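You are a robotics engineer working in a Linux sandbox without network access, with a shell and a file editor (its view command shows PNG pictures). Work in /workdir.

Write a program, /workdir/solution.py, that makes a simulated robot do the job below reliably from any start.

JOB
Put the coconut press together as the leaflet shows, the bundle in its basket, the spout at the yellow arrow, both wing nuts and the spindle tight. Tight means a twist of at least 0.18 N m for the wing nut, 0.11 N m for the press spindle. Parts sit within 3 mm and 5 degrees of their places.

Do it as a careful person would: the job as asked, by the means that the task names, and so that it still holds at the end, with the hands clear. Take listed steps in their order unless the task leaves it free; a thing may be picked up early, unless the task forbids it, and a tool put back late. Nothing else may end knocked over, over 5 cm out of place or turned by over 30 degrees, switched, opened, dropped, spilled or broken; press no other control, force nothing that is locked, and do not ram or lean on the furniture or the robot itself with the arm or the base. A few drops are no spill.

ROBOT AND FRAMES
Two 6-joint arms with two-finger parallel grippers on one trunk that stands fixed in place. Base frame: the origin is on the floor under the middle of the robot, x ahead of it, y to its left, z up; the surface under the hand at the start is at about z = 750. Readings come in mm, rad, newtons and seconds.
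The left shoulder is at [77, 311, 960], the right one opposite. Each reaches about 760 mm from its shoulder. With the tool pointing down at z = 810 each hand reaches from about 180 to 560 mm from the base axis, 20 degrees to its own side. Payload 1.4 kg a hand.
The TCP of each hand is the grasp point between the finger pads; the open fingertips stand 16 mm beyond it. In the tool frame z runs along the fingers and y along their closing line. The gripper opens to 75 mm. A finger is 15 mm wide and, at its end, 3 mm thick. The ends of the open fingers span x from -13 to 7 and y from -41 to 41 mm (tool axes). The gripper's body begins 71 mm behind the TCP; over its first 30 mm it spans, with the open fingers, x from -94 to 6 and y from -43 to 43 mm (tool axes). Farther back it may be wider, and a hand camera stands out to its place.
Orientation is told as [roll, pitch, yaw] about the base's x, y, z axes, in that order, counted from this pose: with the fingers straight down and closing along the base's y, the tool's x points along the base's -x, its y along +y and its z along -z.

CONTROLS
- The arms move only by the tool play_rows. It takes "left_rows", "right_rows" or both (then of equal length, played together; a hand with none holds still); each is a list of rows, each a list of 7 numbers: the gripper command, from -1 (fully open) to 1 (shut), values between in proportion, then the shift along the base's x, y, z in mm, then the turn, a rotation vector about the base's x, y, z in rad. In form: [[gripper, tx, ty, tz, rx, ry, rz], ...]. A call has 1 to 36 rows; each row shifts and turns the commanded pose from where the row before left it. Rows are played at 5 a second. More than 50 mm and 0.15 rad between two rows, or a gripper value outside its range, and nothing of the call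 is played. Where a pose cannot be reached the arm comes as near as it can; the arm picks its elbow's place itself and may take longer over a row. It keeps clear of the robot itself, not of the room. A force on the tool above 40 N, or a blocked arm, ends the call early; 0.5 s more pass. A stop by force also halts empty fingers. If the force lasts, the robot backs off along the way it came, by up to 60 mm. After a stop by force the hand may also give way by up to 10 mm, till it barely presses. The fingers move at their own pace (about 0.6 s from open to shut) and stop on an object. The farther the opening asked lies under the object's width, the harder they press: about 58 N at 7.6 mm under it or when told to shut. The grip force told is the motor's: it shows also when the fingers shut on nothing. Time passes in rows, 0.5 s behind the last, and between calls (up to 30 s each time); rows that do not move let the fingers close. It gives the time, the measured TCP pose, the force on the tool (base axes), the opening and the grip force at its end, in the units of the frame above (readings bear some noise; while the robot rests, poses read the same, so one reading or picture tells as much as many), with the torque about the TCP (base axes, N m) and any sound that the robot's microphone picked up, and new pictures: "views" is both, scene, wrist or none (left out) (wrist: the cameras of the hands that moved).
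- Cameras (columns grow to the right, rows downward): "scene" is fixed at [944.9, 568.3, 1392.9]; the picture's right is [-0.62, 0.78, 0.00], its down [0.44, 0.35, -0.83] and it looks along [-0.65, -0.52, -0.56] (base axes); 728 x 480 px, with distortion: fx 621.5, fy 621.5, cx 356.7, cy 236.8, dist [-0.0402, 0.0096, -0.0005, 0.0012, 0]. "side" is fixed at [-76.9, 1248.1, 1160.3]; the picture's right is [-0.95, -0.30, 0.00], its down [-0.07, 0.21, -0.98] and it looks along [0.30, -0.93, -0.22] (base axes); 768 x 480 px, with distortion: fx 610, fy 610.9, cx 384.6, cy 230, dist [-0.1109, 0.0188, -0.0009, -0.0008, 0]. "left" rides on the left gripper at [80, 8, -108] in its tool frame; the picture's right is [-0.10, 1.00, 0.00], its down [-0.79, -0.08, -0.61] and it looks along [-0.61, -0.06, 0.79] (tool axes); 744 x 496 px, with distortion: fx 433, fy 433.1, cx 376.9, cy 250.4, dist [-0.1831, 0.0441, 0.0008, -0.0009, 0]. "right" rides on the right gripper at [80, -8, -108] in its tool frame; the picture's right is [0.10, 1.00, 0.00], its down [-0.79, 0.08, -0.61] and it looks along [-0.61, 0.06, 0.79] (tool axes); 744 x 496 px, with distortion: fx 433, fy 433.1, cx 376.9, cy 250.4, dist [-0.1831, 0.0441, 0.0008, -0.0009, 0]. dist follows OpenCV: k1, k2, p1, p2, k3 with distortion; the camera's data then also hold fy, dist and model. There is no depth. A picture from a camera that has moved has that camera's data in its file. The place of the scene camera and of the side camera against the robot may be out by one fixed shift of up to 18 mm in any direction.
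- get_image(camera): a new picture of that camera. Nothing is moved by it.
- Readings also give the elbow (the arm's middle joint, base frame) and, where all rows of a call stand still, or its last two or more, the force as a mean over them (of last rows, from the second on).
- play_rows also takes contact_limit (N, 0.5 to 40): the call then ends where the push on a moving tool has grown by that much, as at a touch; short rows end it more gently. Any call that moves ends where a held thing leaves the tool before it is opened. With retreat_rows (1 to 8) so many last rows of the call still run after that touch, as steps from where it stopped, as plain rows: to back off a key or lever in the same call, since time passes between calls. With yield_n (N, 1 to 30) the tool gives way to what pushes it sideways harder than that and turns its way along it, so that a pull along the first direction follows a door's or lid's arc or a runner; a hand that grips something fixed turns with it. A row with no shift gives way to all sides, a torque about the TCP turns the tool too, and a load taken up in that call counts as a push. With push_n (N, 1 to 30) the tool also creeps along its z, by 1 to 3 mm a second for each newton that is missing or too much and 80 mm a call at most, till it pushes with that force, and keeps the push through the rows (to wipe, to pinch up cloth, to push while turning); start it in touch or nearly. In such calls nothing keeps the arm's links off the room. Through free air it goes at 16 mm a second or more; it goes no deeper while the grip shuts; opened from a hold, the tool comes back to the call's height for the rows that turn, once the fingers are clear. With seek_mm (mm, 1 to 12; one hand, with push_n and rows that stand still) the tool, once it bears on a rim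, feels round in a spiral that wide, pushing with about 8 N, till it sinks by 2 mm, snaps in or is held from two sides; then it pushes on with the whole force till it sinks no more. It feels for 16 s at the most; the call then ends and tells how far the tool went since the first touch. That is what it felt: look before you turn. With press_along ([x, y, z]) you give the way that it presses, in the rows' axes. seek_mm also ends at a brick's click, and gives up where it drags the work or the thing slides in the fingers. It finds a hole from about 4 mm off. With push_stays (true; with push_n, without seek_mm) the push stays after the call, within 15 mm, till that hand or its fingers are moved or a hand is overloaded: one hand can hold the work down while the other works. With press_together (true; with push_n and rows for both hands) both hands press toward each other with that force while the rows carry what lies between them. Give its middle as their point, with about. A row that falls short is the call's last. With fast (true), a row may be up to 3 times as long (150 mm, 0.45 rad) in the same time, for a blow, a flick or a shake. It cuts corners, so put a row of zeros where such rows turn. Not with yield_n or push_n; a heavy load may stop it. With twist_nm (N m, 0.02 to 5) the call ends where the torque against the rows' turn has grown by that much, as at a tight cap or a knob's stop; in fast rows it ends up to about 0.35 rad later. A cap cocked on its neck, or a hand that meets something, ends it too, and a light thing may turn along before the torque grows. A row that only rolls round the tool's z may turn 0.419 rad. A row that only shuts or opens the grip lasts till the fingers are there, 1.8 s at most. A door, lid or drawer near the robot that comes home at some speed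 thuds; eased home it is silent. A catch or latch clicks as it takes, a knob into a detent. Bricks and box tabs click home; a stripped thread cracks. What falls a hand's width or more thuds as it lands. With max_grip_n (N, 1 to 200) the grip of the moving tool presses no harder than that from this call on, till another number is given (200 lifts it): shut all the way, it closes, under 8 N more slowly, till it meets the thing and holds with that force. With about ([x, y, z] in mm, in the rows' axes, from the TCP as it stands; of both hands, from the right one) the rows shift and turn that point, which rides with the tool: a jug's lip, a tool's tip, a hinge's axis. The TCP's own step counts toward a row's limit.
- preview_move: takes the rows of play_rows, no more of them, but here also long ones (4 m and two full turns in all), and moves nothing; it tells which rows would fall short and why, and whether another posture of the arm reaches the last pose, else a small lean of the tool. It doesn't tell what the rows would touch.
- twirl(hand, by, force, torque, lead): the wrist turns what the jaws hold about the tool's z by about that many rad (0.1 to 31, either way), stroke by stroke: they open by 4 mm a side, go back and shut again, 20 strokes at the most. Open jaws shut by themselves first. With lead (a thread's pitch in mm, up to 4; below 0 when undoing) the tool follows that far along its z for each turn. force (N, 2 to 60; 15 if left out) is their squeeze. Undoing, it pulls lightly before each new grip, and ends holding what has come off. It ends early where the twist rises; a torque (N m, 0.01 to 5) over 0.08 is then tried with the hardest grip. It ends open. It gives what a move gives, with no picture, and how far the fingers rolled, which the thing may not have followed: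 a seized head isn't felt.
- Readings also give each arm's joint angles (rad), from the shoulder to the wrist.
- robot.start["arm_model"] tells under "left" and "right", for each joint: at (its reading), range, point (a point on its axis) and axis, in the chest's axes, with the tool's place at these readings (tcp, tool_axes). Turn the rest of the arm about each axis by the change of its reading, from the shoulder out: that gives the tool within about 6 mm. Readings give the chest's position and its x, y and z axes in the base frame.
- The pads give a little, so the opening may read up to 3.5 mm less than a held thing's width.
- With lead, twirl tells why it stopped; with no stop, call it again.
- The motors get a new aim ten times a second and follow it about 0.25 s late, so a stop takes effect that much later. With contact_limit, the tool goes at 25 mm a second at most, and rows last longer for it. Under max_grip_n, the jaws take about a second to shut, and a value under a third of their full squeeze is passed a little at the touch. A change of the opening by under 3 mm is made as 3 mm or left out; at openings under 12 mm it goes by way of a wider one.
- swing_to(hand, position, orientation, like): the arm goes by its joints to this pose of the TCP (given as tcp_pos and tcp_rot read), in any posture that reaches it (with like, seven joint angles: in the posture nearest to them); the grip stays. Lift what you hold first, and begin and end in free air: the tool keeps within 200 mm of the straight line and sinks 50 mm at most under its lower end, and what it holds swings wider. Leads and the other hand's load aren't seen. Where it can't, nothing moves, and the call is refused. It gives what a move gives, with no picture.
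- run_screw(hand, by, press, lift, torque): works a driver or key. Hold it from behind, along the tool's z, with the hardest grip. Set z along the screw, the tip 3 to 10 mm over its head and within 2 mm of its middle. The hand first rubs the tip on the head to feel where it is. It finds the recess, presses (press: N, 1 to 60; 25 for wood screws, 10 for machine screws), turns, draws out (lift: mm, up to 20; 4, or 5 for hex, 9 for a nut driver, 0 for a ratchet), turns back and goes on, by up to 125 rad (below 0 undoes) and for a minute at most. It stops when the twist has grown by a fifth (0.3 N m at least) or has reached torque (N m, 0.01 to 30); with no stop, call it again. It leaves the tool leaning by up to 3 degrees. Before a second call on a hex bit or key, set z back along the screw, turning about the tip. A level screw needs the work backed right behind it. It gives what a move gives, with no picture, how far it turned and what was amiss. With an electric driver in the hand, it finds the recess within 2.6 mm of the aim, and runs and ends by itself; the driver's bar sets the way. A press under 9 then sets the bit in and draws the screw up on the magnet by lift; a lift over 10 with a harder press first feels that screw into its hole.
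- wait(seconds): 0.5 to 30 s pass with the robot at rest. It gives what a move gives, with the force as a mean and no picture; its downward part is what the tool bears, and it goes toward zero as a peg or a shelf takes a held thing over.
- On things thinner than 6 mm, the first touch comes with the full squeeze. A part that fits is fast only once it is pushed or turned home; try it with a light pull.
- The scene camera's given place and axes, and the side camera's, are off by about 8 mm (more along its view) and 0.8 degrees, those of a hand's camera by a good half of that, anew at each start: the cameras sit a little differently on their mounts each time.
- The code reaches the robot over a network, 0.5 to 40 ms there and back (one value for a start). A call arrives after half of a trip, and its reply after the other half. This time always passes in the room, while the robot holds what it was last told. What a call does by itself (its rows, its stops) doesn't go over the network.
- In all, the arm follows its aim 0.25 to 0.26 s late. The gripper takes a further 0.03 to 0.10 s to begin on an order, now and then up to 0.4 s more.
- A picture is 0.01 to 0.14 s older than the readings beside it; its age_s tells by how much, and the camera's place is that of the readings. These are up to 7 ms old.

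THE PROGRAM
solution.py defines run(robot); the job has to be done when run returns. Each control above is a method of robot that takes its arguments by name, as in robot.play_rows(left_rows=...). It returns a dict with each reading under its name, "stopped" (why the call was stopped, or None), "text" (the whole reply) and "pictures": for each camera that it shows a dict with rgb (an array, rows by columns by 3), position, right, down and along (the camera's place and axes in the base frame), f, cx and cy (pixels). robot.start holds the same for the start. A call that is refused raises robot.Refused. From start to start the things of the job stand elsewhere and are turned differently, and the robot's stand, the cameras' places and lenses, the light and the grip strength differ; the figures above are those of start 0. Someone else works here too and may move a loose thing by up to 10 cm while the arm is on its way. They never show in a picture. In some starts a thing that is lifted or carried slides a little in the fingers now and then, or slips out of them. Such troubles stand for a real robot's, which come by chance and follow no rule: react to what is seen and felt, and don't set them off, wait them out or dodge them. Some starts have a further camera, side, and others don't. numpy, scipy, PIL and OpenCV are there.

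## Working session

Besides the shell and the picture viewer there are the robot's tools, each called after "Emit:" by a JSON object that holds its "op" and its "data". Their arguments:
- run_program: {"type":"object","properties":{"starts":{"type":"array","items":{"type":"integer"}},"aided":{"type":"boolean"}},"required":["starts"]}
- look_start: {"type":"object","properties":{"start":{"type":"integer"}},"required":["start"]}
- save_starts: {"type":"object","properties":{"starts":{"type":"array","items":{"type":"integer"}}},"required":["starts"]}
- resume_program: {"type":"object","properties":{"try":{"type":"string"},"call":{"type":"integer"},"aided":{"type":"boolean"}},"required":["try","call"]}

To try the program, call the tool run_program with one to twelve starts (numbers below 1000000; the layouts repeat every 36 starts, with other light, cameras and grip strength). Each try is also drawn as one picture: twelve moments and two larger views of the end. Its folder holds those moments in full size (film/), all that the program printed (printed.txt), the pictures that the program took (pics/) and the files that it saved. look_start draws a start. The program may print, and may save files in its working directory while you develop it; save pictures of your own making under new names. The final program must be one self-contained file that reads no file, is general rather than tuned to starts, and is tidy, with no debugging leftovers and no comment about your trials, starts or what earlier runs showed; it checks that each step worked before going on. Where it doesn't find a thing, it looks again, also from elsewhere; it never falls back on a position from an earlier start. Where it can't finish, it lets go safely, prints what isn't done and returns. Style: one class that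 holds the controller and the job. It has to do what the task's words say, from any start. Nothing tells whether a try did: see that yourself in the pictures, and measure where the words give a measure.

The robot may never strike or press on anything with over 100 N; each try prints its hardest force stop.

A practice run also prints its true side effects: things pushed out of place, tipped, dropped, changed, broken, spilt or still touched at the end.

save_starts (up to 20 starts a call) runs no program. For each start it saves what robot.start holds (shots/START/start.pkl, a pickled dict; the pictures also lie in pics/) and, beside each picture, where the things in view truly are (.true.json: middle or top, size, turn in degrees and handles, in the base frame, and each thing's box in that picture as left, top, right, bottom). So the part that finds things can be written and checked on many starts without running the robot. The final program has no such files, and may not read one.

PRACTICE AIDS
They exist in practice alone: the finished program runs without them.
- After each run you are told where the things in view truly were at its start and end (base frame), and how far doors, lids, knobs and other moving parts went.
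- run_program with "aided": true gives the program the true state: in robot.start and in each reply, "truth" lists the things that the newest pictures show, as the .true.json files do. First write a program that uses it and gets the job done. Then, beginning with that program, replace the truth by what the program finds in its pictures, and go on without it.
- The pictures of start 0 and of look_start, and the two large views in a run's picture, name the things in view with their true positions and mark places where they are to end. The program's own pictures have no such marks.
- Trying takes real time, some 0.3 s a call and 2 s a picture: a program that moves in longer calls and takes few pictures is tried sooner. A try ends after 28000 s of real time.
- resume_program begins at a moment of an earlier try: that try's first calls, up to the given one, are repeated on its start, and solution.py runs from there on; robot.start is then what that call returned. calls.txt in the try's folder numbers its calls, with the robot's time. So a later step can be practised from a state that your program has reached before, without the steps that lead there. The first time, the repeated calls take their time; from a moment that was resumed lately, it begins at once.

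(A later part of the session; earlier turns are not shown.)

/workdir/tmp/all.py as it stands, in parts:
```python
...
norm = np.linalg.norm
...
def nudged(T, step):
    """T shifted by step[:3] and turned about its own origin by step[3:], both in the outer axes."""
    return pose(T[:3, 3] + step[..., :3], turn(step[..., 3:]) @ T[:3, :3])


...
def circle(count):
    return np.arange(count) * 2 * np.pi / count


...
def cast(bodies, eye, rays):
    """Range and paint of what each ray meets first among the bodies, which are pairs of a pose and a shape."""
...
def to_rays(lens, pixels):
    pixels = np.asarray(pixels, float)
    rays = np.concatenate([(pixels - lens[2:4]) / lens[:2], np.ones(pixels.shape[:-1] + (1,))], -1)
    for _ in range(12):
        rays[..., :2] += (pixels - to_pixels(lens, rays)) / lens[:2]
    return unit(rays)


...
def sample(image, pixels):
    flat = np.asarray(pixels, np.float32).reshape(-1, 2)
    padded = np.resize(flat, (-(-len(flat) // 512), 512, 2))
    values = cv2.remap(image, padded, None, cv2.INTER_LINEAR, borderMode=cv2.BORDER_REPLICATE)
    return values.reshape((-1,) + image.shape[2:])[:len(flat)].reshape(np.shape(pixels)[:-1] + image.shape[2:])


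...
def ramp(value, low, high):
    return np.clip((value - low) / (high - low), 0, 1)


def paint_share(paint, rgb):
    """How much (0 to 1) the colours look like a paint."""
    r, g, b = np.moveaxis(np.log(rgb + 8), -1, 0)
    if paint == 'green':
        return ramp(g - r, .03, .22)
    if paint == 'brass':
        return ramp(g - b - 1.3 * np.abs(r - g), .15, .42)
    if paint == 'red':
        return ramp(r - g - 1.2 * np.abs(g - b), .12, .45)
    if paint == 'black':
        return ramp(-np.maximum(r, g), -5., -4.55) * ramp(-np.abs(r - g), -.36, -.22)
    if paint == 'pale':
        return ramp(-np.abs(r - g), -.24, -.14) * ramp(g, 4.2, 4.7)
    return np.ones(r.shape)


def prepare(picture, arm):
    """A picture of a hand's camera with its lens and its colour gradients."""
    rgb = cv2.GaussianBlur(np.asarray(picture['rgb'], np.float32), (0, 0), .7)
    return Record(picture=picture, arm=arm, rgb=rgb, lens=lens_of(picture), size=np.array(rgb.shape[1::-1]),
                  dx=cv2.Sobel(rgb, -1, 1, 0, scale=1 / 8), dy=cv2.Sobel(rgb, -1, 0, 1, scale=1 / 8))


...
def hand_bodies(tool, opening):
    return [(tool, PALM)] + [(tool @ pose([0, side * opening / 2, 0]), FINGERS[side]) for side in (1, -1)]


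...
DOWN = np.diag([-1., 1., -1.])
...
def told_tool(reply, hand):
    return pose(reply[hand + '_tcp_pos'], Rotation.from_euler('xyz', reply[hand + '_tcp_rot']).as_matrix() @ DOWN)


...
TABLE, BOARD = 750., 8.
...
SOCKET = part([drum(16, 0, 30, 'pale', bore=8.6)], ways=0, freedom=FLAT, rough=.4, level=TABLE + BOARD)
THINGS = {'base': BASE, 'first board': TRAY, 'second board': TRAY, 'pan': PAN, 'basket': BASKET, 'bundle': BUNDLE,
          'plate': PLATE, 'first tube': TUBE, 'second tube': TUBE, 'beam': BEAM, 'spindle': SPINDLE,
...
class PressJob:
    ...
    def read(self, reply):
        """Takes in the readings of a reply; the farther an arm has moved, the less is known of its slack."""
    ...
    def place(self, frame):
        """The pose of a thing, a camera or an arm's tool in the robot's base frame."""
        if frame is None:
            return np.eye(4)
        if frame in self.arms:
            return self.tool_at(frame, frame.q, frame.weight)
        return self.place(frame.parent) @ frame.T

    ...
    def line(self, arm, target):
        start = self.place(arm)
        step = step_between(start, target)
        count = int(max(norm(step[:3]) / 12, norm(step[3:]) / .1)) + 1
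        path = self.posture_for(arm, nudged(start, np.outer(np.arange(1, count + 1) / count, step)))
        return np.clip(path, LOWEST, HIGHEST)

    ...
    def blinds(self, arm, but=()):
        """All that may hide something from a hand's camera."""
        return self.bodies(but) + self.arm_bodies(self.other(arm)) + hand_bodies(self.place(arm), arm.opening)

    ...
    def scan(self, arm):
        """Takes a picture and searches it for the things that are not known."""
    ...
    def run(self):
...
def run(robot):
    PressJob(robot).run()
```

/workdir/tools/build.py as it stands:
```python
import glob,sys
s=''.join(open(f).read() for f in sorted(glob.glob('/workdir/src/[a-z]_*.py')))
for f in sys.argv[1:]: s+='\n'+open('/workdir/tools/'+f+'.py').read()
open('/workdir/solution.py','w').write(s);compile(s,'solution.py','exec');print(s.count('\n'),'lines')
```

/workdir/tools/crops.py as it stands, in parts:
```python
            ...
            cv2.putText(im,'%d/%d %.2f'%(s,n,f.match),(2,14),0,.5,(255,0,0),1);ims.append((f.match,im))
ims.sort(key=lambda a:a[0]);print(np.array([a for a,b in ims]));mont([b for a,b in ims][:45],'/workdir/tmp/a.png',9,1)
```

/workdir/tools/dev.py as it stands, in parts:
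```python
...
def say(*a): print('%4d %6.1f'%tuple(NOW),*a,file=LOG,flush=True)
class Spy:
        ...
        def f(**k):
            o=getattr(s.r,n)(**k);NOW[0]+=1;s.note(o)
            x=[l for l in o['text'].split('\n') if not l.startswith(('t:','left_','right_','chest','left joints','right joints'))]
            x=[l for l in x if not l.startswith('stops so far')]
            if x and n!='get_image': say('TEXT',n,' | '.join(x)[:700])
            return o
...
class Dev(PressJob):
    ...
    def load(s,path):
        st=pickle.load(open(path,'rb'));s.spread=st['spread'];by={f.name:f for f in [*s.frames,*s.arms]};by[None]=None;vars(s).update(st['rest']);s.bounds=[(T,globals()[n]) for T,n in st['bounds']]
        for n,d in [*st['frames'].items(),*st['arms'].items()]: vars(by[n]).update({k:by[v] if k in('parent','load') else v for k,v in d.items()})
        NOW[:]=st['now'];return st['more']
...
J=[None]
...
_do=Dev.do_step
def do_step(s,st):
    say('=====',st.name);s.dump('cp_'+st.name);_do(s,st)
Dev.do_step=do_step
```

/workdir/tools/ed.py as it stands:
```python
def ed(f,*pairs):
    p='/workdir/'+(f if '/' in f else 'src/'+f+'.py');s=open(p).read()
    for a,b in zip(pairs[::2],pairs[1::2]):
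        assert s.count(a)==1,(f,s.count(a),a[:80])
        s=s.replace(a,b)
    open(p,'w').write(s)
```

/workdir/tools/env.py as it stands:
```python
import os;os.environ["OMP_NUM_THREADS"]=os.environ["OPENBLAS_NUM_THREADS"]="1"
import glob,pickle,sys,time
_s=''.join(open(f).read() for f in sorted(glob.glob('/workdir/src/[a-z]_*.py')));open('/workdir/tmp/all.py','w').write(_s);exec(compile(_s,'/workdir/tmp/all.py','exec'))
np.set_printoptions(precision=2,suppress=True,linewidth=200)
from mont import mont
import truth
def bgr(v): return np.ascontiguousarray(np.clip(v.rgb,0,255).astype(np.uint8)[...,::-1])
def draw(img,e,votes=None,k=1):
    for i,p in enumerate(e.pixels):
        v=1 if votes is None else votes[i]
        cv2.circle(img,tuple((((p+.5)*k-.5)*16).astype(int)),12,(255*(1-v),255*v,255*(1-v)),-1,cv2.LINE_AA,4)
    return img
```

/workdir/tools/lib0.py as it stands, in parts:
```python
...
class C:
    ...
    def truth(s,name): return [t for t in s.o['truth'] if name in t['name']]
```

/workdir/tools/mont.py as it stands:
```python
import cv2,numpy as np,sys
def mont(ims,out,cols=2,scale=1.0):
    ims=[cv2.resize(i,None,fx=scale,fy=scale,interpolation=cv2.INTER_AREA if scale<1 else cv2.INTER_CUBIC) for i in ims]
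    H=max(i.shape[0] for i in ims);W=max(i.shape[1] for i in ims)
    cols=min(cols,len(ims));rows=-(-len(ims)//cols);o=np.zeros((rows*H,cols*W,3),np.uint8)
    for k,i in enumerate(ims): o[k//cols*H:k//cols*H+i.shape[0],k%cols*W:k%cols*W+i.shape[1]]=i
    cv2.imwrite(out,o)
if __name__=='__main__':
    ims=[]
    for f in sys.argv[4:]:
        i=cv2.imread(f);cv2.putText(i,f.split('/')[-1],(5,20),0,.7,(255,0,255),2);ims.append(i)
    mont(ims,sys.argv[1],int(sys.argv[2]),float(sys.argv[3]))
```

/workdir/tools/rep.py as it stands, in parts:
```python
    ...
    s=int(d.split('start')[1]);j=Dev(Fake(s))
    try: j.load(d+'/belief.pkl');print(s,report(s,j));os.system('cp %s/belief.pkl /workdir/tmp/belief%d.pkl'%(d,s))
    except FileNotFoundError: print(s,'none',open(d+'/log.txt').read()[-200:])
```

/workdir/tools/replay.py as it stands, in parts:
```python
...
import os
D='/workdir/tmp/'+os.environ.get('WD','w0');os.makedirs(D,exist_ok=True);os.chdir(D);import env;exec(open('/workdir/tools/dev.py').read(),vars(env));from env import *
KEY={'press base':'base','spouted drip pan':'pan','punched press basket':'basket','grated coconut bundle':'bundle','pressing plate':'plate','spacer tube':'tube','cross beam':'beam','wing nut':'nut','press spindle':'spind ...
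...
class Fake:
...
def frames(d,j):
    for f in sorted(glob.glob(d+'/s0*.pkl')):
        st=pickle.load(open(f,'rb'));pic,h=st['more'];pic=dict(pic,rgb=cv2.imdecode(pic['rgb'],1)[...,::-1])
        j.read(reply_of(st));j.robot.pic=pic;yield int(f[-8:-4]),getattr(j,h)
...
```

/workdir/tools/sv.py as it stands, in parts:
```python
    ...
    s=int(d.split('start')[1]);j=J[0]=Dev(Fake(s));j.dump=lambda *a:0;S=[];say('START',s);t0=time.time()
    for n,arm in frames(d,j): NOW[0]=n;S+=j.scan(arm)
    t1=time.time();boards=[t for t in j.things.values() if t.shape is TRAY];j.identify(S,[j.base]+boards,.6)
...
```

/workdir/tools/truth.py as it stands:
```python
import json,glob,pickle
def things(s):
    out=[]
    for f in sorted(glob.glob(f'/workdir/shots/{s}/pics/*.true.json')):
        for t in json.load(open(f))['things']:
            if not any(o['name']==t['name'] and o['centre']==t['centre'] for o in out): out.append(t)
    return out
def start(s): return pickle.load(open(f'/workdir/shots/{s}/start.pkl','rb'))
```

```bash
cd /workdir/tools && cat > t.py <<'E'
from replay import *
import matplotlib;matplotlib.use('Agg');import matplotlib.pyplot as plt
fig,ax=plt.subplots(1,1,figsize=(9,8))
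for s in range(24):
    if s==16: continue
    d=glob.glob('/workdir/runs/02[34]_start%d'%s)[0];j=Dev(Fake(s));j.load('/workdir/tmp/belief%d.pkl'%s)
    for n,arm in frames(d,j):
        v=prepare(j.robot.pic,arm);cam=j.place(arm.camera);px=np.random.rand(6000,2)*v.size;rays=to_rays(v.lens,px)@cam[:3,:3].T;eye=cam[:3,3]
        R,P=cast(j.blinds(arm),eye,rays);L=np.log(sample(v.rgb,px)+8);F=np.c_[L[:,0]-L[:,1],L[:,1]-L[:,2]]
        t=(TABLE-eye[2])/rays[:,2];p=eye+t[:,None]*rays;b=j.place(j.base)[:3,3]
        sets={'brown':np.isinf(R)&(norm(p-b,axis=1)<170),'green':P=='green','gold':P=='brass','red':P=='red'}
        for nm,c in (('first board','gray'),('second board','gray'),('bundle','blue'),('socket','cyan')):
            th=j.things[nm];sets[c]=sets.get(c,False)|(np.isfinite(R)&(cast([(j.place(th),th.shape)],eye,rays)[0]==R))
        for c,m in sets.items():
            if m.sum()>12: ax.plot(*np.median(F[m],0),'.',color=c)
ax.grid();ax.set_xlabel('r-g');ax.set_ylabel('g-b');plt.tight_layout();plt.savefig('/workdir/tmp/a.png',dpi=90)
E
python3 t.py 2>&1 | tail -3
```

```text
    import matplotlib;matplotlib.use('Agg');import matplotlib.pyplot as plt
    ^^^^^^^^^^^^^^^^^
ModuleNotFoundError: No module named 'matplotlib'
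```

View /workdir/tmp/a.png

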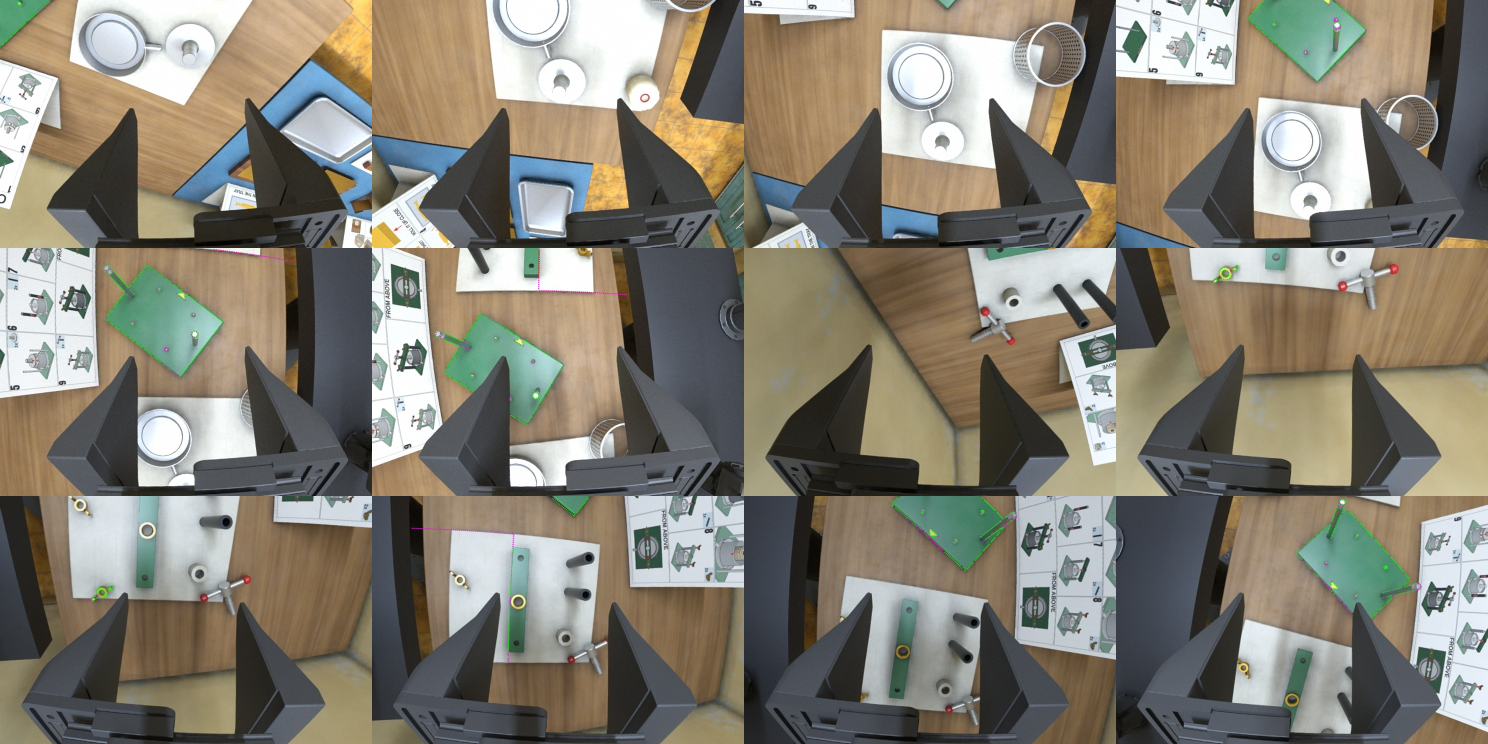

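```bash
cd /workdir/tools && python3 - <<'E'
s=open('t.py').read()
s=s.replace("import matplotlib;matplotlib.use('Agg');import matplotlib.pyplot as plt\nfig,ax=plt.subplots(1,1,figsize=(9,8))","""im=np.full((700,1400,3),255,np.uint8);C=dict(brown=(30,80,150),green=(0,160,0),gold=(0,200,230),red=(0,0,255),gray=(128,128,128),blue=(255,0,0),cyan=(200,200,0),black=(0,0,0))
def xy(f,o=0): return int(o+300+f[0]*400),int(560-f[1]*400)
for o in (0,700):
  for g in np.arange(-.6,1.3,.2):
    cv2.line(im,xy((g,-.3),o),xy((g,1.4),o),(220,)*3 if abs(g)>.01 else (0,0,0)) if g<.9 else 0;cv2.line(im,xy((-.7,g),o),xy((.9,g),o),(220,)*3 if abs(g)>.01 else (0,0,0))""")
s=s.replace("        for c,m in sets.items():\n            if m.sum()>12: ax.plot(*np.median(F[m],0),'.',color=c)","""        sets['black']=np.isfinite(cast(hand_bodies(j.place(arm),arm.opening),eye,rays)[0]);K=np.log(np.median(sample(v.rgb,px)[sets['black']],0));K=np.r_[K[0]-K[1],K[1]-K[2]]
        for c,m in sets.items():
            if m.sum()>12: cv2.circle(im,xy(np.median(F[m],0)),2,C[c],-1);cv2.circle(im,xy(np.median(F[m],0)-K,700),2,C[c],-1)""")
s=s[:s.index('ax.grid')]+"cv2.imwrite('/workdir/tmp/a.png',im)\n"
open('t.py','w').write(s)
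E
python3 t.py 2>&1 | tail -3
```

```text
(no output)
```

View /workdir/tmp/a.png

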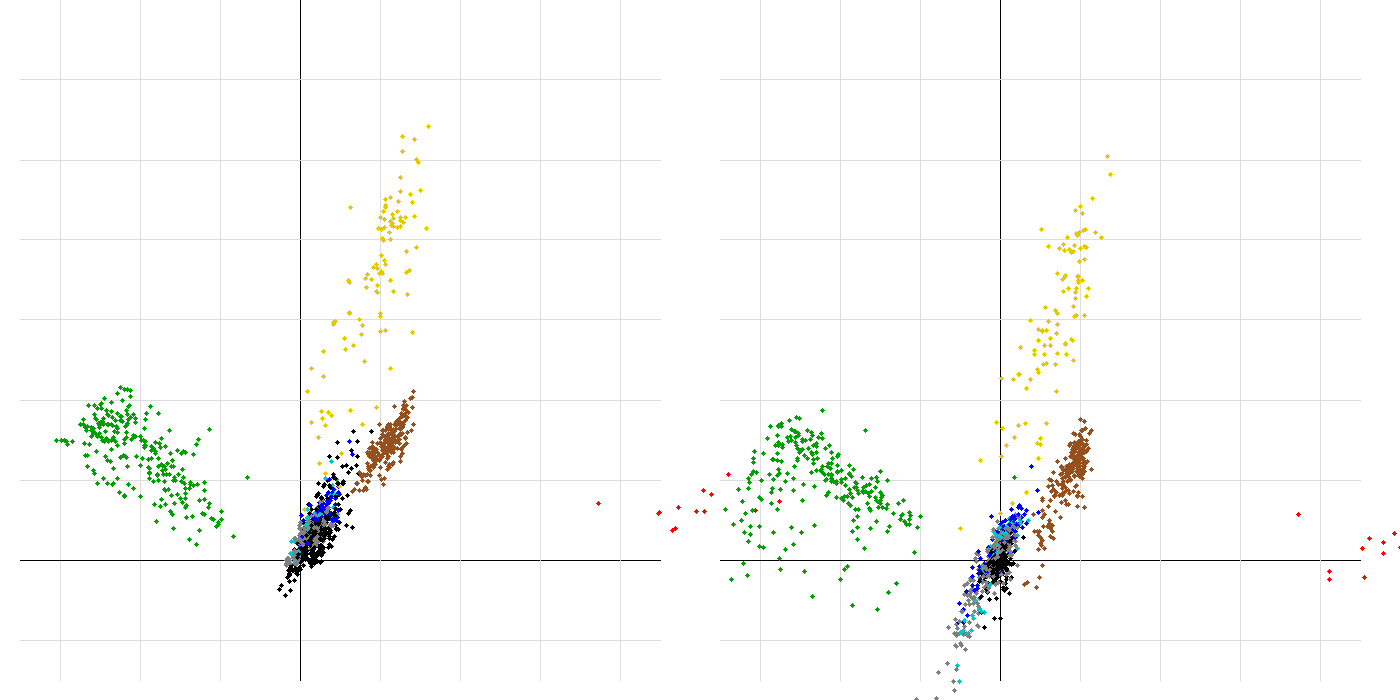

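```bash
cd /workdir/tools && python3 - <<'E'
from ed import ed
ed('b_edges',"ramp(-np.abs(r - g), -.24, -.14) * ramp(g, 4.2, 4.7)","ramp(-np.abs(r - g), -.175, -.1) * ramp(g, 4.2, 4.7)")
ed('tools/sv.py',"NOW[0]=n;S+=j.scan(arm)","NOW[0]=n;S+=j.scan(arm) if n<28 else []")
E
(WD=w0 python3 sv.py /workdir/runs/024_start{13,19,12,16} /workdir/runs/023_start5 > ../tmp/o0 2>&1 & WD=w1 python3 sv.py /workdir/runs/024_start{21,23,15,18} /workdir/runs/023_start8 > ../tmp/o1 2>&1; wait); cat ../tmp/o0 ../tmp/o1 | cut -c1-330;  cd ../tmp; sec(){ awk -v s="START $2\$" '/START/{on=($0~s)} on' $1/log.txt; }; sec w0 19 | grep board | head -24 | cut -c1-130;
```

```text
13 49+3s  | bundle d2 y0 c0.5 | socket d11 y0 c1.0
19 42+3s 
12 42+3s  | first tube d3 y0 c0.9 | spindle d5 y-1 c0.5 | second nut MISSING
16 42+2s  | first board d587 y-2 c1.0 | second board d390 y-11 c1.0 | plate d691 y0 c1.0 | beam MISSING | spindle MISSING | first nut d6 y-0 c0.5 | second nut MISSING | socket d220 y0 c0.5
5 34+3s  | second nut MISSING | socket MISSING
21 48+3s 
23 41+3s  | spindle d5 y5 c0.7
15 43+3s  | pan d13 y5 c1.0 | socket MISSING
18 41+3s  | socket MISSING
8 37+3s  | first tube d6 y0 c0.5 | second tube MISSING | socket MISSING
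  27    0.0   NEW l first board True m0.89 w242 t0.00 [6.5 1.0 -2.6 0.8 0.2 -1.1] -> [484.3 282.8 750. ] y6.6 l0.0
  27    0.0  see l first board True m0.97 w149 t0.00 [1.8 -3.3 -1.0 0.4 -0.3 -0.3] -> [485.1 280.3 750. ] y6.3 l0.0
  27    0.0  see l first board True m0.97 w190 t0.00 [-1.0 -2.3 -1.1 0.2 0.1 -0.0] -> [484.4 278.9 750. ] y6.2 l0.0
  27    0.0  see l first board True m0.92 w197 t0.00 [-1.6 -2.6 -1.6 0.1 0.3 -0.1] -> [483.9 277.7 750. ] y6.0 l0.0
  27    0.0  see l first board True m0.88 w197 t0.00 [-1.4 0.5 -2.9 0.1 0.1 -0.1] -> [483.5 277.5 750. ] y5.9 l0.0
  27    0.0  see l first board True m0.78 w158 t0.00 [0.0 2.8 -1.8 0.6 0.4 -0.1] -> [483.7 277.6 750. ] y5.8 l0.0
  27    0.0  see r first board True m0.89 w116 t0.00 [0.9 4.6 -1.4 0.1 -0.0 -0.5] -> [483.7 278.2 750. ] y5.7 l0.0
  27    0.0   NEW r second board True m0.82 w219 t0.00 [0.6 -2.9 -0.3 -0.2 0.1 0.3] -> [ 473.3 -352.   750. ] y-11.2 l0.0
  27    0.0  see l second board True m0.96 w84 t0.00 [2.7 -3.4 -4.0 0.1 0.2 0.4] -> [ 473.9 -352.4  750. ] y-11.0 l0.0
  27    0.0  see r second board True m0.69 w175 t0.00 [0.4 1.9 -0.3 0.2 0.5 0.2] -> [ 474.1 -351.8  750. ] y-10.9 l0.0
  27    0.0  see r second board True m0.70 w179 t0.00 [-0.7 -0.0 0.7 -0.3 0.2 -0.2] -> [ 474.  -351.7  750. ] y-11.0 l0.0
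  27    0.0  see r second board True m0.77 w225 t0.00 [0.4 -0.3 -0.2 -0.2 -0.0 -0.1] -> [ 474.1 -351.7  750. ] y-11.0 l0.0
  27    0.0  see r second board True m0.92 w177 t0.00 [-0.4 -0.7 -0.2 -0.8 0.1 -0.2] -> [ 474.1 -351.6  750. ] y-11.0 l0.0
  27    0.0  see r second board True m0.90 w65 t0.00 [0.2 -1.0 -0.6 -0.1 -0.4 0.0] -> [ 474.1 -351.6  750. ] y-11.0 l0.0
```

```bash
cd /workdir/tools && cat > mock.py <<'E'
from replay import *
class Ideal:
    class Refused(Exception): pass
    def __init__(s,k): s.start=truth.start(k%36);s.T={h:told_tool(s.start,h) for h in('left','right')};s.o={h:75 for h in s.T};s.t=0;s.width=0
    def play_rows(s,fast=False,**k):
        for h in s.T:
            for r in k.get(h+'_rows',[]):
                r=np.array(r);assert norm(r[1:4])<=50*(1+2*fast) and norm(r[4:])<=.15*(1+2*fast),r
                s.T[h]=nudged(s.T[h],r[1:]);s.o[h]=(1-r[0])*37.5 or s.width;s.t+=.2
        s.t+=.5;o=dict(t=s.t,text='',stopped=None)
        for h,T in s.T.items(): o.update({h+'_tcp_pos':T[:3,3],h+'_tcp_rot':Rotation.from_matrix(T[:3,:3]@DOWN).as_euler('xyz'),h+'_grip_width':s.o[h],h+'_ft_force':[0,0,0],h+'_wrist_torque':[0,0,.5]})
        return o
class Mock(Dev):
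    def picture(s,arm): s.robot.r.t+=.3;s.pics+=1;return Record(arm=arm)
    def track(s,*a,**k): return True
    def find_heading(s,*a): pass
    def survey(s): pass
    def dump(s,*a): pass
    def take(s,arm,t,g): s.robot.r.width=g.width;return super().take(arm,t,g)
    def regrip(s,arm,t,g): s.robot.r.width=g.width;s.strokes[-1]+=1;return super().regrip(arm,t,g)
    def do_step(s,st): s.step=st;s.strokes+=[0]*(st.torque>0);super().do_step(st)
    def plan_grip(s,t,*a):
        p=super().plan_grip(t,*a);s.notes+=' %s:%s%.2f%s'%(t.name.split()[-1][:3],p.arm.name[0],p.merit,'' if p.stopover is None else '>');return p
    def let_go(s,arm,parent=None):
        t=arm.load;super().let_go(arm,parent)
        if parent is s.base: t.T[2,3]=s.step.seats[0][2,3]
        elif t is not s.base: t.T[2,3]+=3
    def drive(s,arm,*a,**k):
        r=super().drive(arm,*a,**k)
        return 'torque' if 'twist_nm' in k and s.things[s.step.name].T[2,3]<s.step.tight else r
import env;env.FRICTION*=0.01
if __name__=='__main__':
  for s in map(int,sys.argv[1:]):
    r=Ideal(s);j=J[0]=Mock(Spy(r));j.load('/workdir/tmp/belief%d.pkl'%s);j.notes='';j.strokes=[];j.pics=0;say('START',s);t0=time.time()
    for a in j.arms: r.T[a.name]=a.told;a.aim=a.q.copy();a.grip=75.
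    j.read(r.play_rows())
    try: j.run()
    except Exception: print(traceback.format_exc()[-700:])
    print(s,'t%.0f cpu%.0f pics%d'%(r.t,time.time()-t0,j.pics),j.notes,j.strokes,flush=True)
E
(WD=w0 timeout 500 python3 mock.py 0 1 > ../tmp/o0 2>&1 & WD=w1 timeout 500 python3 mock.py 14 23 > ../tmp/o1 2>&1; wait); cat ../tmp/o0 ../tmp/o1 | cut -c1-330
```

```text
0 t1053 cpu73 pics211  pan:l0.79 bas:l0.97 bun:l0.02> bun:r0.15 pla:l0.99 tub:r0.63 tub:r0.90 bea:r0.72 nut:r0.24> nut:l0.62 nut:r0.47 spi:r0.20> spi:r0.40 [24, 14, 21]
Stopped because no hand can take the second nut. Not done: second nut, spindle.
1 t471 cpu33 pics122  pan:r0.50 bas:r0.97 bun:l0.12 pla:l0.97 tub:r0.90 tub:r0.78 bea:r0.78 nut:l0.53 [13, 0]
14 t961 cpu57 pics197  pan:l0.80 bas:l0.97 bun:l0.17 pla:l1.00 tub:r0.78 tub:r0.80 bea:l0.41 nut:r0.25 nut:r0.39 spi:r0.14> spi:r0.40 [24, 13, 20]
23 t1217 cpu66 pics240  bas:l0.97 pan:l0.78 bas:l0.97 bun:l0.09> bun:l0.08> bun:l0.17 pla:l0.93 tub:r0.78 tub:r0.63 bea:r0.51 nut:l0.30 nut:l0.05> nut:l0.34 spi:r0.09> spi:r0.40 [13, 40, 25]
```

```bash
cd /workdir/tools && python3 - <<'E'
from ed import ed
ed('tools/dev.py',"    say('=====',st.name);s.dump('cp_'+st.name);_do(s,st)","    say('=====',st.name);s.dump('cp_'+st.name.replace(' ','_'));_do(s,st)")
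E
python3 build.py dev full; (WD=w0 nohup python3 mock.py 2 3 4 6 7 9 10 11 12 13 15 17 18 19 20 21 22 > ../tmp/o0 2>&1 &)
```

```text
1806 lines
```

Emit:
{"op": "run_program", "data": {"starts": [24,25,27], "aided": true}}

```text
start 24: the program ran to its end; ended at 1203 s after 696 calls; force stops 0; side effects: none; picture: runs/025_start24/film.png
truly, at the start (base frame, mm): press base middle [359.0, -78.0, 830.0], turned 97.0 degrees; spouted drip pan middle [419.0, 157.0, 770.0], turned -176.0 degrees; punched press basket middle [246.0, 187.0, 795.0], turned 104.0 degrees; grated coconut bundle middle [341.0, 382.0, 782.0], turned 46.0 degrees; pressing plate middle [478.0, 327.0, 783.0], turned 101.0 degrees; spacer tube middle [438.0, -297.0, 815.0], turned -87.0 degrees; spacer tube middle [440.0, -357.0, 815.0], turned -87.0 degrees; cross beam middle [385.0, -462.0, 770.0], turned -82.0 degrees; wing nut middle [293.0, -321.0, 770.0], turned 20.0 degrees; wing nut middle [254.0, -391.0, 770.0], turned 139.0 degrees; press spindle middle [479.0, -505.0, 769.0], turned 87.0 degrees; coconut press parts board middle [352.0, -386.0, 769.0], turned -87.0 degrees; coconut press parts board middle [367.0, 237.0, 754.0], turned -90.0 degrees; coconut press leaflet middle [685.0, -87.0, 883.0], turned -83.0 degrees
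truly, at the end (base frame, mm): press base middle [359.0, -78.0, 830.0], turned 97.0 degrees; spouted drip pan middle [372.0, -76.0, 777.0], turned 98.0 degrees; punched press basket middle [360.0, -77.0, 806.0], turned 170.0 degrees; grated coconut bundle middle [359.0, -78.0, 800.0], turned 40.0 degrees; pressing plate middle [360.0, -77.0, 851.0], turned 88.0 degrees; spacer tube middle [370.0, -162.0, 822.0], turned -130.0 degrees; spacer tube middle [349.0, 7.0, 822.0], turned 40.0 degrees; cross beam middle [359.0, -78.0, 891.0], turned 97.0 degrees; wing nut middle [349.0, 7.0, 909.0], turned 136.0 degrees; wing nut middle [370.0, -162.0, 909.0], turned 76.0 degrees; press spindle middle [359.0, -78.0, 919.0], turned 158.0 degrees; coconut press parts board middle [352.0, -386.0, 769.0], turned -87.0 degrees; coconut press parts board middle [367.0, 236.0, 754.0], turned -90.0 degrees

start 25: the program ran to its end; ended at 177 s after 85 calls; force stops 1, the hardest at 53 N; side effects: none; picture: runs/025_start25/film.png
truly, at the start (base frame, mm): press base middle [400.0, 4.0, 830.0], turned 21.0 degrees; spouted drip pan middle [461.0, 281.0, 770.0], turned -161.0 degrees; punched press basket middle [309.0, 257.0, 795.0], turned -91.0 degrees; grated coconut bundle middle [231.0, 362.0, 782.0], turned -94.0 degrees; pressing plate middle [413.0, 402.0, 783.0], turned -91.0 degrees; spacer tube middle [451.0, -186.0, 815.0], turned -89.0 degrees; spacer tube middle [452.0, -246.0, 815.0], turned -89.0 degrees; cross beam middle [327.0, -407.0, 770.0], turned -177.0 degrees; wing nut middle [308.0, -210.0, 770.0], turned 29.0 degrees; wing nut middle [364.0, -278.0, 770.0], turned 133.0 degrees; press spindle middle [496.0, -285.0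, 768.0], turned 91.0 degrees; coconut press parts board middle [396.0, 320.0, 754.0], turned -91.0 degrees; coconut press parts board middle [362.0, -272.0, 769.0], turned -89.0 degrees; coconut press leaflet middle [694.0, 39.0, 883.0], turned -90.0 degrees
truly, at the end (base frame, mm): press base middle [403.0, 1.0, 830.0], turned 22.0 degrees; spouted drip pan middle [437.0, 266.0, 770.0], turned -22.0 degrees; punched press basket middle [309.0, 257.0, 795.0], turned -91.0 degrees; grated coconut bundle middle [231.0, 362.0, 782.0], turned -94.0 degrees; pressing plate middle [413.0, 402.0, 783.0], turned -91.0 degrees; spacer tube middle [451.0, -186.0, 815.0], turned -89.0 degrees; spacer tube middle [452.0, -246.0, 815.0], turned -89.0 degrees; cross beam middle [327.0, -407.0, 770.0], turned -177.0 degrees; wing nut middle [308.0, -210.0, 770.0], turned 29.0 degrees; wing nut middle [364.0, -278.0, 770.0], turned 133.0 degrees; press spindle middle [496.0, -285.0, 768.0], turned 91.0 degrees; coconut press parts board middle [396.0, 320.0, 754.0], turned -91.0 degrees; coconut press parts board middle [362.0, -272.0, 769.0], turned -89.0 degrees
Stopped because row 1 steps farther than a row can; nothing moved. Not done: pan, basket, bundle, plate, first tube, second tube, beam, first nut, second nut, spindle.

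start 27: the program ran to its end; ended at 1406 s after 843 calls; force stops 0; side effects: none; picture: runs/025_start27/film.png
truly, at the start (base frame, mm): press base middle [416.0, 46.0, 830.0], turned -93.0 degrees; spouted drip pan middle [500.0, 257.0, 770.0], turned 177.0 degrees; punched press basket middle [244.0, 257.0, 795.0], turned 1.0 degrees; grated coconut bundle middle [204.0, 461.0, 781.0], turned 178.0 degrees; pressing plate middle [435.0, 465.0, 783.0], turned -8.0 degrees; spacer tube middle [443.0, -173.0, 815.0], turned -79.0 degrees; spacer tube middle [455.0, -232.0, 815.0], turned -79.0 degrees; cross beam middle [352.0, -209.0, 770.0], turned -71.0 degrees; wing nut middle [230.0, -340.0, 770.0], turned -79.0 degrees; wing nut middle [297.0, -400.0, 770.0], turned -71.0 degrees; press spindle middle [523.0, -346.0, 769.0], turned -4.0 degrees; coconut press parts board middle [368.0, 355.0, 754.0], turned -94.0 degrees; coconut press parts board middle [371.0, -274.0, 769.0], turned -79.0 degrees; coconut press leaflet middle [698.0, -20.0, 883.0], turned -93.0 degrees
truly, at the end (base frame, mm): press base middle [416.0, 46.0, 830.0], turned -93.0 degrees; spouted drip pan middle [404.0, 47.0, 777.0], turned -92.0 degrees; punched press basket middle [416.0, 47.0, 806.0], turned -113.0 degrees; grated coconut bundle middle [417.0, 47.0, 800.0], turned -88.0 degrees; pressing plate middle [416.0, 46.0, 851.0], turned 102.0 degrees; spacer tube middle [420.0, 131.0, 822.0], turned -49.0 degrees; spacer tube middle [412.0, -39.0, 822.0], turned -128.0 degrees; cross beam middle [416.0, 45.0, 891.0], turned -93.0 degrees; wing nut middle [411.0, -39.0, 909.0], turned -13.0 degrees; wing nut middle [420.0, 131.0, 909.0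], turned 37.0 degrees; press spindle middle [416.0, 45.0, 919.0], turned 57.0 degrees; coconut press parts board middle [368.0, 355.0, 754.0], turned -94.0 degrees; coconut press parts board middle [371.0, -274.0, 769.0], turned -79.0 degrees
```

```bash
cd /workdir; cat tmp/o0 | cut -c1-250; W=260 tools/lg 025_start25 28 | head -60
```

```text
2 t944 cpu88 pics186  pan:l0.80 bas:l0.97 bun:l0.12> bun:r0.05 pla:l0.99 tub:r0.90 tub:l0.78 bea:r0.72 nut:r0.76 nut:l0.60 spi:r0.12 [14, 13, 19]
3 t983 cpu70 pics197  pan:r0.51 bas:r0.91 bun:l0.11> bun:r0.21 pla:l0.78 tub:r0.78 tub:r0.90 bea:r0.59 nut:r0.13 nut:r0.40 spi:r0.32 [24, 13, 20]
4 t991 cpu64 pics204  pan:l0.78 bas:l0.97 bun:l0.09> bun:l0.15 pla:l0.90 tub:r0.90 tub:r0.78 bea:r0.78 nut:r0.63 nut:r0.45 spi:r0.03> spi:r0.39 [13, 24, 21]
6 t1008 cpu62 pics205  pan:l0.36> pan:l0.71 bas:r0.97 bun:l0.12> bun:r0.23 pla:l0.78 tub:r0.84 tub:r0.90 bea:r0.27 nut:r0.43 nut:r0.21 spi:r0.00> spi:r0.50 [19, 13, 21]
Stopped because the bundle could not be picked up. Not done: bundle, plate, first tube, second tube, beam, first nut, second nut, spindle.
7 t311 cpu87 pics86  pan:l0.72 bas:l0.98 bun:l0.00> bun:l0.00> bun:l0.00> bun:l0.00> bun:l0.00> bun:l0.00> bun:l0.00> bun:l0.00> bun:l0.00> bun:l0.00> []
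9 t1017 cpu64 pics204  pan:l0.77 bas:l0.97 bun:l0.14> bun:r0.13 pla:l0.97 tub:r0.90 tub:r0.63 bea:l0.71 nut:r0.43 nut:r0.23 spi:r0.02> spi:l0.40 [14, 24, 20]
Stopped because no hand can take the second nut. Not done: second nut, spindle.
10 t670 cpu66 pics164  pan:l0.78 bas:l0.90 bun:l0.00> bun:l0.00> bun:l0.00> bun:l0.00> bun:r0.06> bun:r0.12 pla:l0.90 tub:r0.63 tub:r0.78 bea:r0.70 nut:r0.37 [25, 0]
11 t933 cpu65 pics194  pan:l0.45 bas:l0.97 bun:l0.00> bun:l0.18 pla:l0.97 tub:r0.78 tub:r0.90 bea:r0.78 nut:r0.43 nut:r0.43 spi:r0.14> spi:r0.40 [15, 13, 20]
lf.inspect(thing)
    ~~~~~~~~~~~~^^^^^^^
  File "/workdir/tmp/all.py", line 1326, in inspect
    self.find(thing)
    ~~~~~~~~~^^^^^^^
  File "/workdir/tmp/all.py", line 1287, in find
    sightings += self.scan(arm)
                 ~~~~~~~~~^^^^^
  File "<string>", line 57, in g
  File "/workdir/tmp/all.py", line 1225, in scan
    maps, sightings = chart(view, camera, blinds), []
                      ~~~~~^^^^^^^^^^^^^^^^^^^^^^
  File "/workdir/tmp/all.py", line 776, in chart
    dx, dy = (d - .55 * d.mean(-1, keepdims=True) for d in (view.dx, view.dy))
                                                            ^^^^^^^
AttributeError: 'types.SimpleNamespace' object has no attribute 'dx'

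12 t457 cpu45 pics122  pan:l0.80 bas:l0.98 bun:l0.06 pla:l1.00 tub:r0.90 tub:r0.90 bea:r0.46 nut:r0.39 [13, 0]
13 t1040 cpu62 pics210  pan:l0.40> pan:l0.80 bas:l0.98 bun:l0.06> bun:l0.25 pla:l0.98 tub:r0.64 tub:r0.78 bea:l0.51 nut:r0.24> nut:l0.62 nut:l0.53 spi:r0.22 [24, 13, 21]
15 t985 cpu61 pics192  pan:l0.21 bas:l0.97 bun:l0.02 pla:l1.00 tub:l0.78 tub:r0.69 bea:l0.62 nut:l0.43 nut:l0.61 spi:r0.17 [24, 14, 20]
17 t887 cpu73 pics181  pan:l0.15 bas:l0.98 bun:l0.10> bun:r0.10 pla:l1.00 tub:r0.90 tub:r0.63 bea:r0.72 nut:l0.20 nut:l0.46 spi:r0.19 [13, 13, 15]
18 t973 cpu49 pics198  pan:l0.78 bas:l0.97 bun:l0.00> bun:l0.28 pla:l0.98 tub:r0.63 tub:r0.78 bea:r0.19 nut:r0.22 nut:r0.43 spi:r0.15 [24, 13, 21]
19 t1190 cpu47 pics231  bas:r0.97 pan:l0.71 bas:r0.97 bun:r0.01> bun:r0.04 pla:l0.78 tub:r0.83 tub:r0.63 bea:r0.70 nut:r0.43 nut:r0.16 spi:r0.28 [18, 43, 26]
Stopped because no hand can take the second nut. Not done: second nut, spindle.
20 t563 cpu43 pics140  pan:l0.77 bas:l0.97 bun:l0.01> bun:l0.09 pla:l0.97 tub:r0.78 tub:l0.63 bea:l0.62 nut:r0.43 [25, 0]
Stopped because the bundle could not be picked up. Not done: bundle, plate, first tube, second tube, beam, first nut, second nut, spindle.
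21 t381 cpu89 pics86  pan:l0.72 bas:l0.98 bun:l0.08> bun:l0.06> bun:l0.08> bun:l0.06> bun:l0.08> bun:l0.06> bun:l0.08> bun:l0.06> bun:l0.08> bun:l0.11 []
22 t1007 cpu57 pics204  pan:l0.31> pan:l0.62 bas:r0.97 bun:l0.14> bun:r0.27 pla:l0.64 tub:r0.78 tub:r0.90 bea:r0.39 nut:r0.19 nut:r0.47 spi:r0.51 [25, 13, 20]
  28   83.1 travel r [ 297. -414. 1045.]  err [-2.6 1.8 0.2 0.3 0.3 -0.0] cpu0.1
  28   83.1   NEW l base True m0.72 w326 t0.71 [1.1 1.0 2.3 0.1 -4.1 1.3] -> [398.4  -1.2 750. ] y22.1 l0.0
  28   83.1   NEW l first board True m0.91 w256 t0.00 [-2.6 -0.1 0.8 0.1 0.1 -0.1] -> [397.2 312.5 750. ] y-1.8 l0.0
  28   83.1   NEW r second board True m0.81 w256 t0.00 [-4.8 0.3 3.7 -0.4 0.6 -0.5] -> [ 356.2 -280.7  750. ] y0.6 l0.0
  28   83.1   NEW l pan True m0.80 w264 t0.32 [-1.2 -0.6 -0.4 3.3 0.3 5.0] -> [465.3 259.4 755.9] y-156.8 l3.3
  28   83.1   NEW l basket True m0.85 w206 t0.00 [3.1 2.8 5.1 0.1 0.4 0.0] -> [309.9 250.2 760.2] y160.6 l0.4
  28   83.1   NEW l bundle True m0.79 w88 t0.83 [13.6 6.0 1.6 2.0 -15.4 -0.2] -> [239.6 358.4 756.3] y146.0 l14.8
  28   83.1   NEW l plate True m0.75 w172 t0.00 [0.6 -1.6 2.6 -0.3 -0.9 0.0] -> [416.1 394.8 758. ] y-107.1 l1.0
  28   83.1   NEW r first tube True m0.92 w65 t0.00 [3.4 -3.5 -2.9 -0.5 0.5 0.0] -> [ 450.9 -254.5  753.6] y-50.8 l0.3
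  28   83.1   NEW r second tube True m0.95 w66 t0.00 [2.3 -3.5 -3.0 -0.4 0.5 -0.0] -> [ 448.6 -194.3  754.5] y50.3 l0.8
  28   83.1   NEW r beam True m0.82 w270 t0.65 [1.3 1.9 8.1 -0.3 0.5 1.3] -> [ 319.5 -415.3  763. ] y-177.2 l0.6
  28   83.1   NEW r spindle True m0.64 w86 t0.72 [-5.8 10.4 -4.9 -7.9 2.3 -9.2] -> [ 459.8 -300.8  760.7] y96.2 l89.5
  28   83.1   NEW r first nut True m0.83 w49 t0.68 [-0.4 -0.3 -5.5 1.0 4.1 -0.3] -> [ 357.6 -288.1  753.4] y-47.8 l4.8
  28   83.1   NEW r second nut True m0.87 w40 t0.66 [1.0 0.1 -1.2 0.9 -3.1 1.7] -> [ 302.4 -219.1  755.6] y28.4 l4.1
  28   83.1   NEW r socket True m0.91 w28 t0.00 [0.9 0.6 -3.3 -1.1 0.8 0.0] -> [ 443.4 -350.7  758. ] y94.9 l0.0
  28   83.1 survey => [] cpu53.1
  28   83.1 ===== pan
  29   88.4 travel l [466. 288. 894.]  err [2.5 1.2 1.5 0.2 -0.8 0.2] cpu0.1
  30   88.4 plan_grip pan => left m0.78 tcp[ 13. -61.  25.] z[-0.15 -0.14 -0.98] x[-0.78 -0.59  0.21] stopNone cpu0.3
  31   90.7 travel l [436. 316. 821.]  err [-1.6 -0.2 -1.6 -0.0 0.5 -0.3] cpu0.1
  36   95.6 take left pan => (True, 'F[0.7 2.  4.5] M[-0.36 -0.47  0.09] o6.1', '[-4.8 4.9 6.1 -1.5 -0.8 -0.3]') cpu0.5
  38   97.5 check_load left => lean 11.9 o4.5 cpu0.1
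  39  100.5 travel l [466. 328. 815.]  err [2.2 1.7 -0.1 0.8 -0.5 0.1] cpu0.1
  40  100.5 check_load left => lean 1.0 o4.5 cpu0.1
  45  106.4 put_down left => None cpu0.5
  46  109.3 travel l [469. 309. 890.]  err [-2.3 -1.6 -4.0 -0.2 0.7 -0.2] cpu0.1
  47  109.3 plan_grip pan => left m0.72 tcp[-28.  55.  25.] z[ 0.37  0.16 -0.92] x[-0.85 -0.35 -0.4 ] stopNone cpu0.2
  48  112.5 travel l [479. 205. 822.]  err [-1.8 1.6 -2.4 0.0 0.6 0.2] cpu0.1
  53  117.5 take left pan => (True, 'F[ 1.6 -2.2  4.9] M[0.64 0.43 0.15] o5.4', '[4.2 -1.1 2.5 0.6 1.0 -1.0]') cpu0.4
  55  119.4 check_load left => lean 13.8 o2.6 cpu0.2
  56  127.8 lose pan => None cpu0.0
  57  128.3 TEXT play_rows stopped in row 1 (left hand): the held thing left the tool; the commanded pose is now the measured one
  57  128.3 travel l [352.  48. 835.] stopped in row 1 (left hand): the held thing left the tool; the commanded pose is now the measured one err [49.7 -371.4 -204.5 1.1 -32.1 -155.3] cpu0.1
  58  131.6 travel r [419. -79. 923.]  err [1.4 1.2 -0.0 0.4 -0.4 -0.1] cpu0.1
  59  131.6 scan right => 3 cpu1.0
  59  131.6   NEW r pan True m0.79 w265 t0.66 [1.3 -3.1 14.5 3.2 -3.0 -1.7] -> [404.3   1.6 769.6] y20.4 l4.5
  60  138.1 travel l [ 304.  402. 1045.]  err [-0.1 1.0 1.4 0.2 -0.1 0.0] cpu0.1
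  61  140.2 travel r [400. -41. 887.]  err [-1.7 2.0 -4.1 0.1 1.1 -0.2] cpu0.1
  62  140.2 plan_grip pan => left m0.77 tcp[-17. -60.  26.] z[ 0.26  0.07 -0.96] x[-0.96 -0.08 -0.26] stopNone cpu0.4
  63  144.2 travel r [ 293. -416. 1047.]  err [0.7 1.4 0.6 0.6 -0.1 0.1] cpu0.1
  64  148.4 travel l [397. -66. 836.]  err [-0.9 -1.5 3.3 -0.4 -0.0 -0.0] cpu0.1
  68  152.2 take left pan => (True, 'F[-2.3 -0.5  5.2] M[ 0.68 -0.08  0.15] o5.4', '[-2.3 -3.4 4.5 0.9 -0.2 0.8]') cpu0.6
  70  154.1 check_load left => lean 5.1 o2.6 cpu0.2
  71  156.1 travel l [404. -66. 815.]  err [-0.1 -3.6 2.4 -0.8 -0.1 -0.3] cpu0.2
  72  156.1 check_load left => lean 11.5 o2.6 cpu0.3
  76  161.3 TEXT play_rows stopped in row 3 (left hand): the force on the tool passed its limit at 53 N (the readings are from after the stop); the commanded pose is now the measured one
  77  167.8 travel l [405. 223. 821.]  err [-4.2 -0.5 1.0 -0.4 0.8 1.2] cpu1.6
  78  167.8 check_load left => lean 6.6 o2.6 cpu0.2
  83  174.2 put_down left => None cpu2.1
  84  177.2 travel l [ 302.  400. 1047.]  err [-2.0 -0.9 3.0 -0.3 0.4 1.0] cpu0.1
  84  177.2 cpu 63.34875725
```

View /workdir/runs/025_start24/film.png

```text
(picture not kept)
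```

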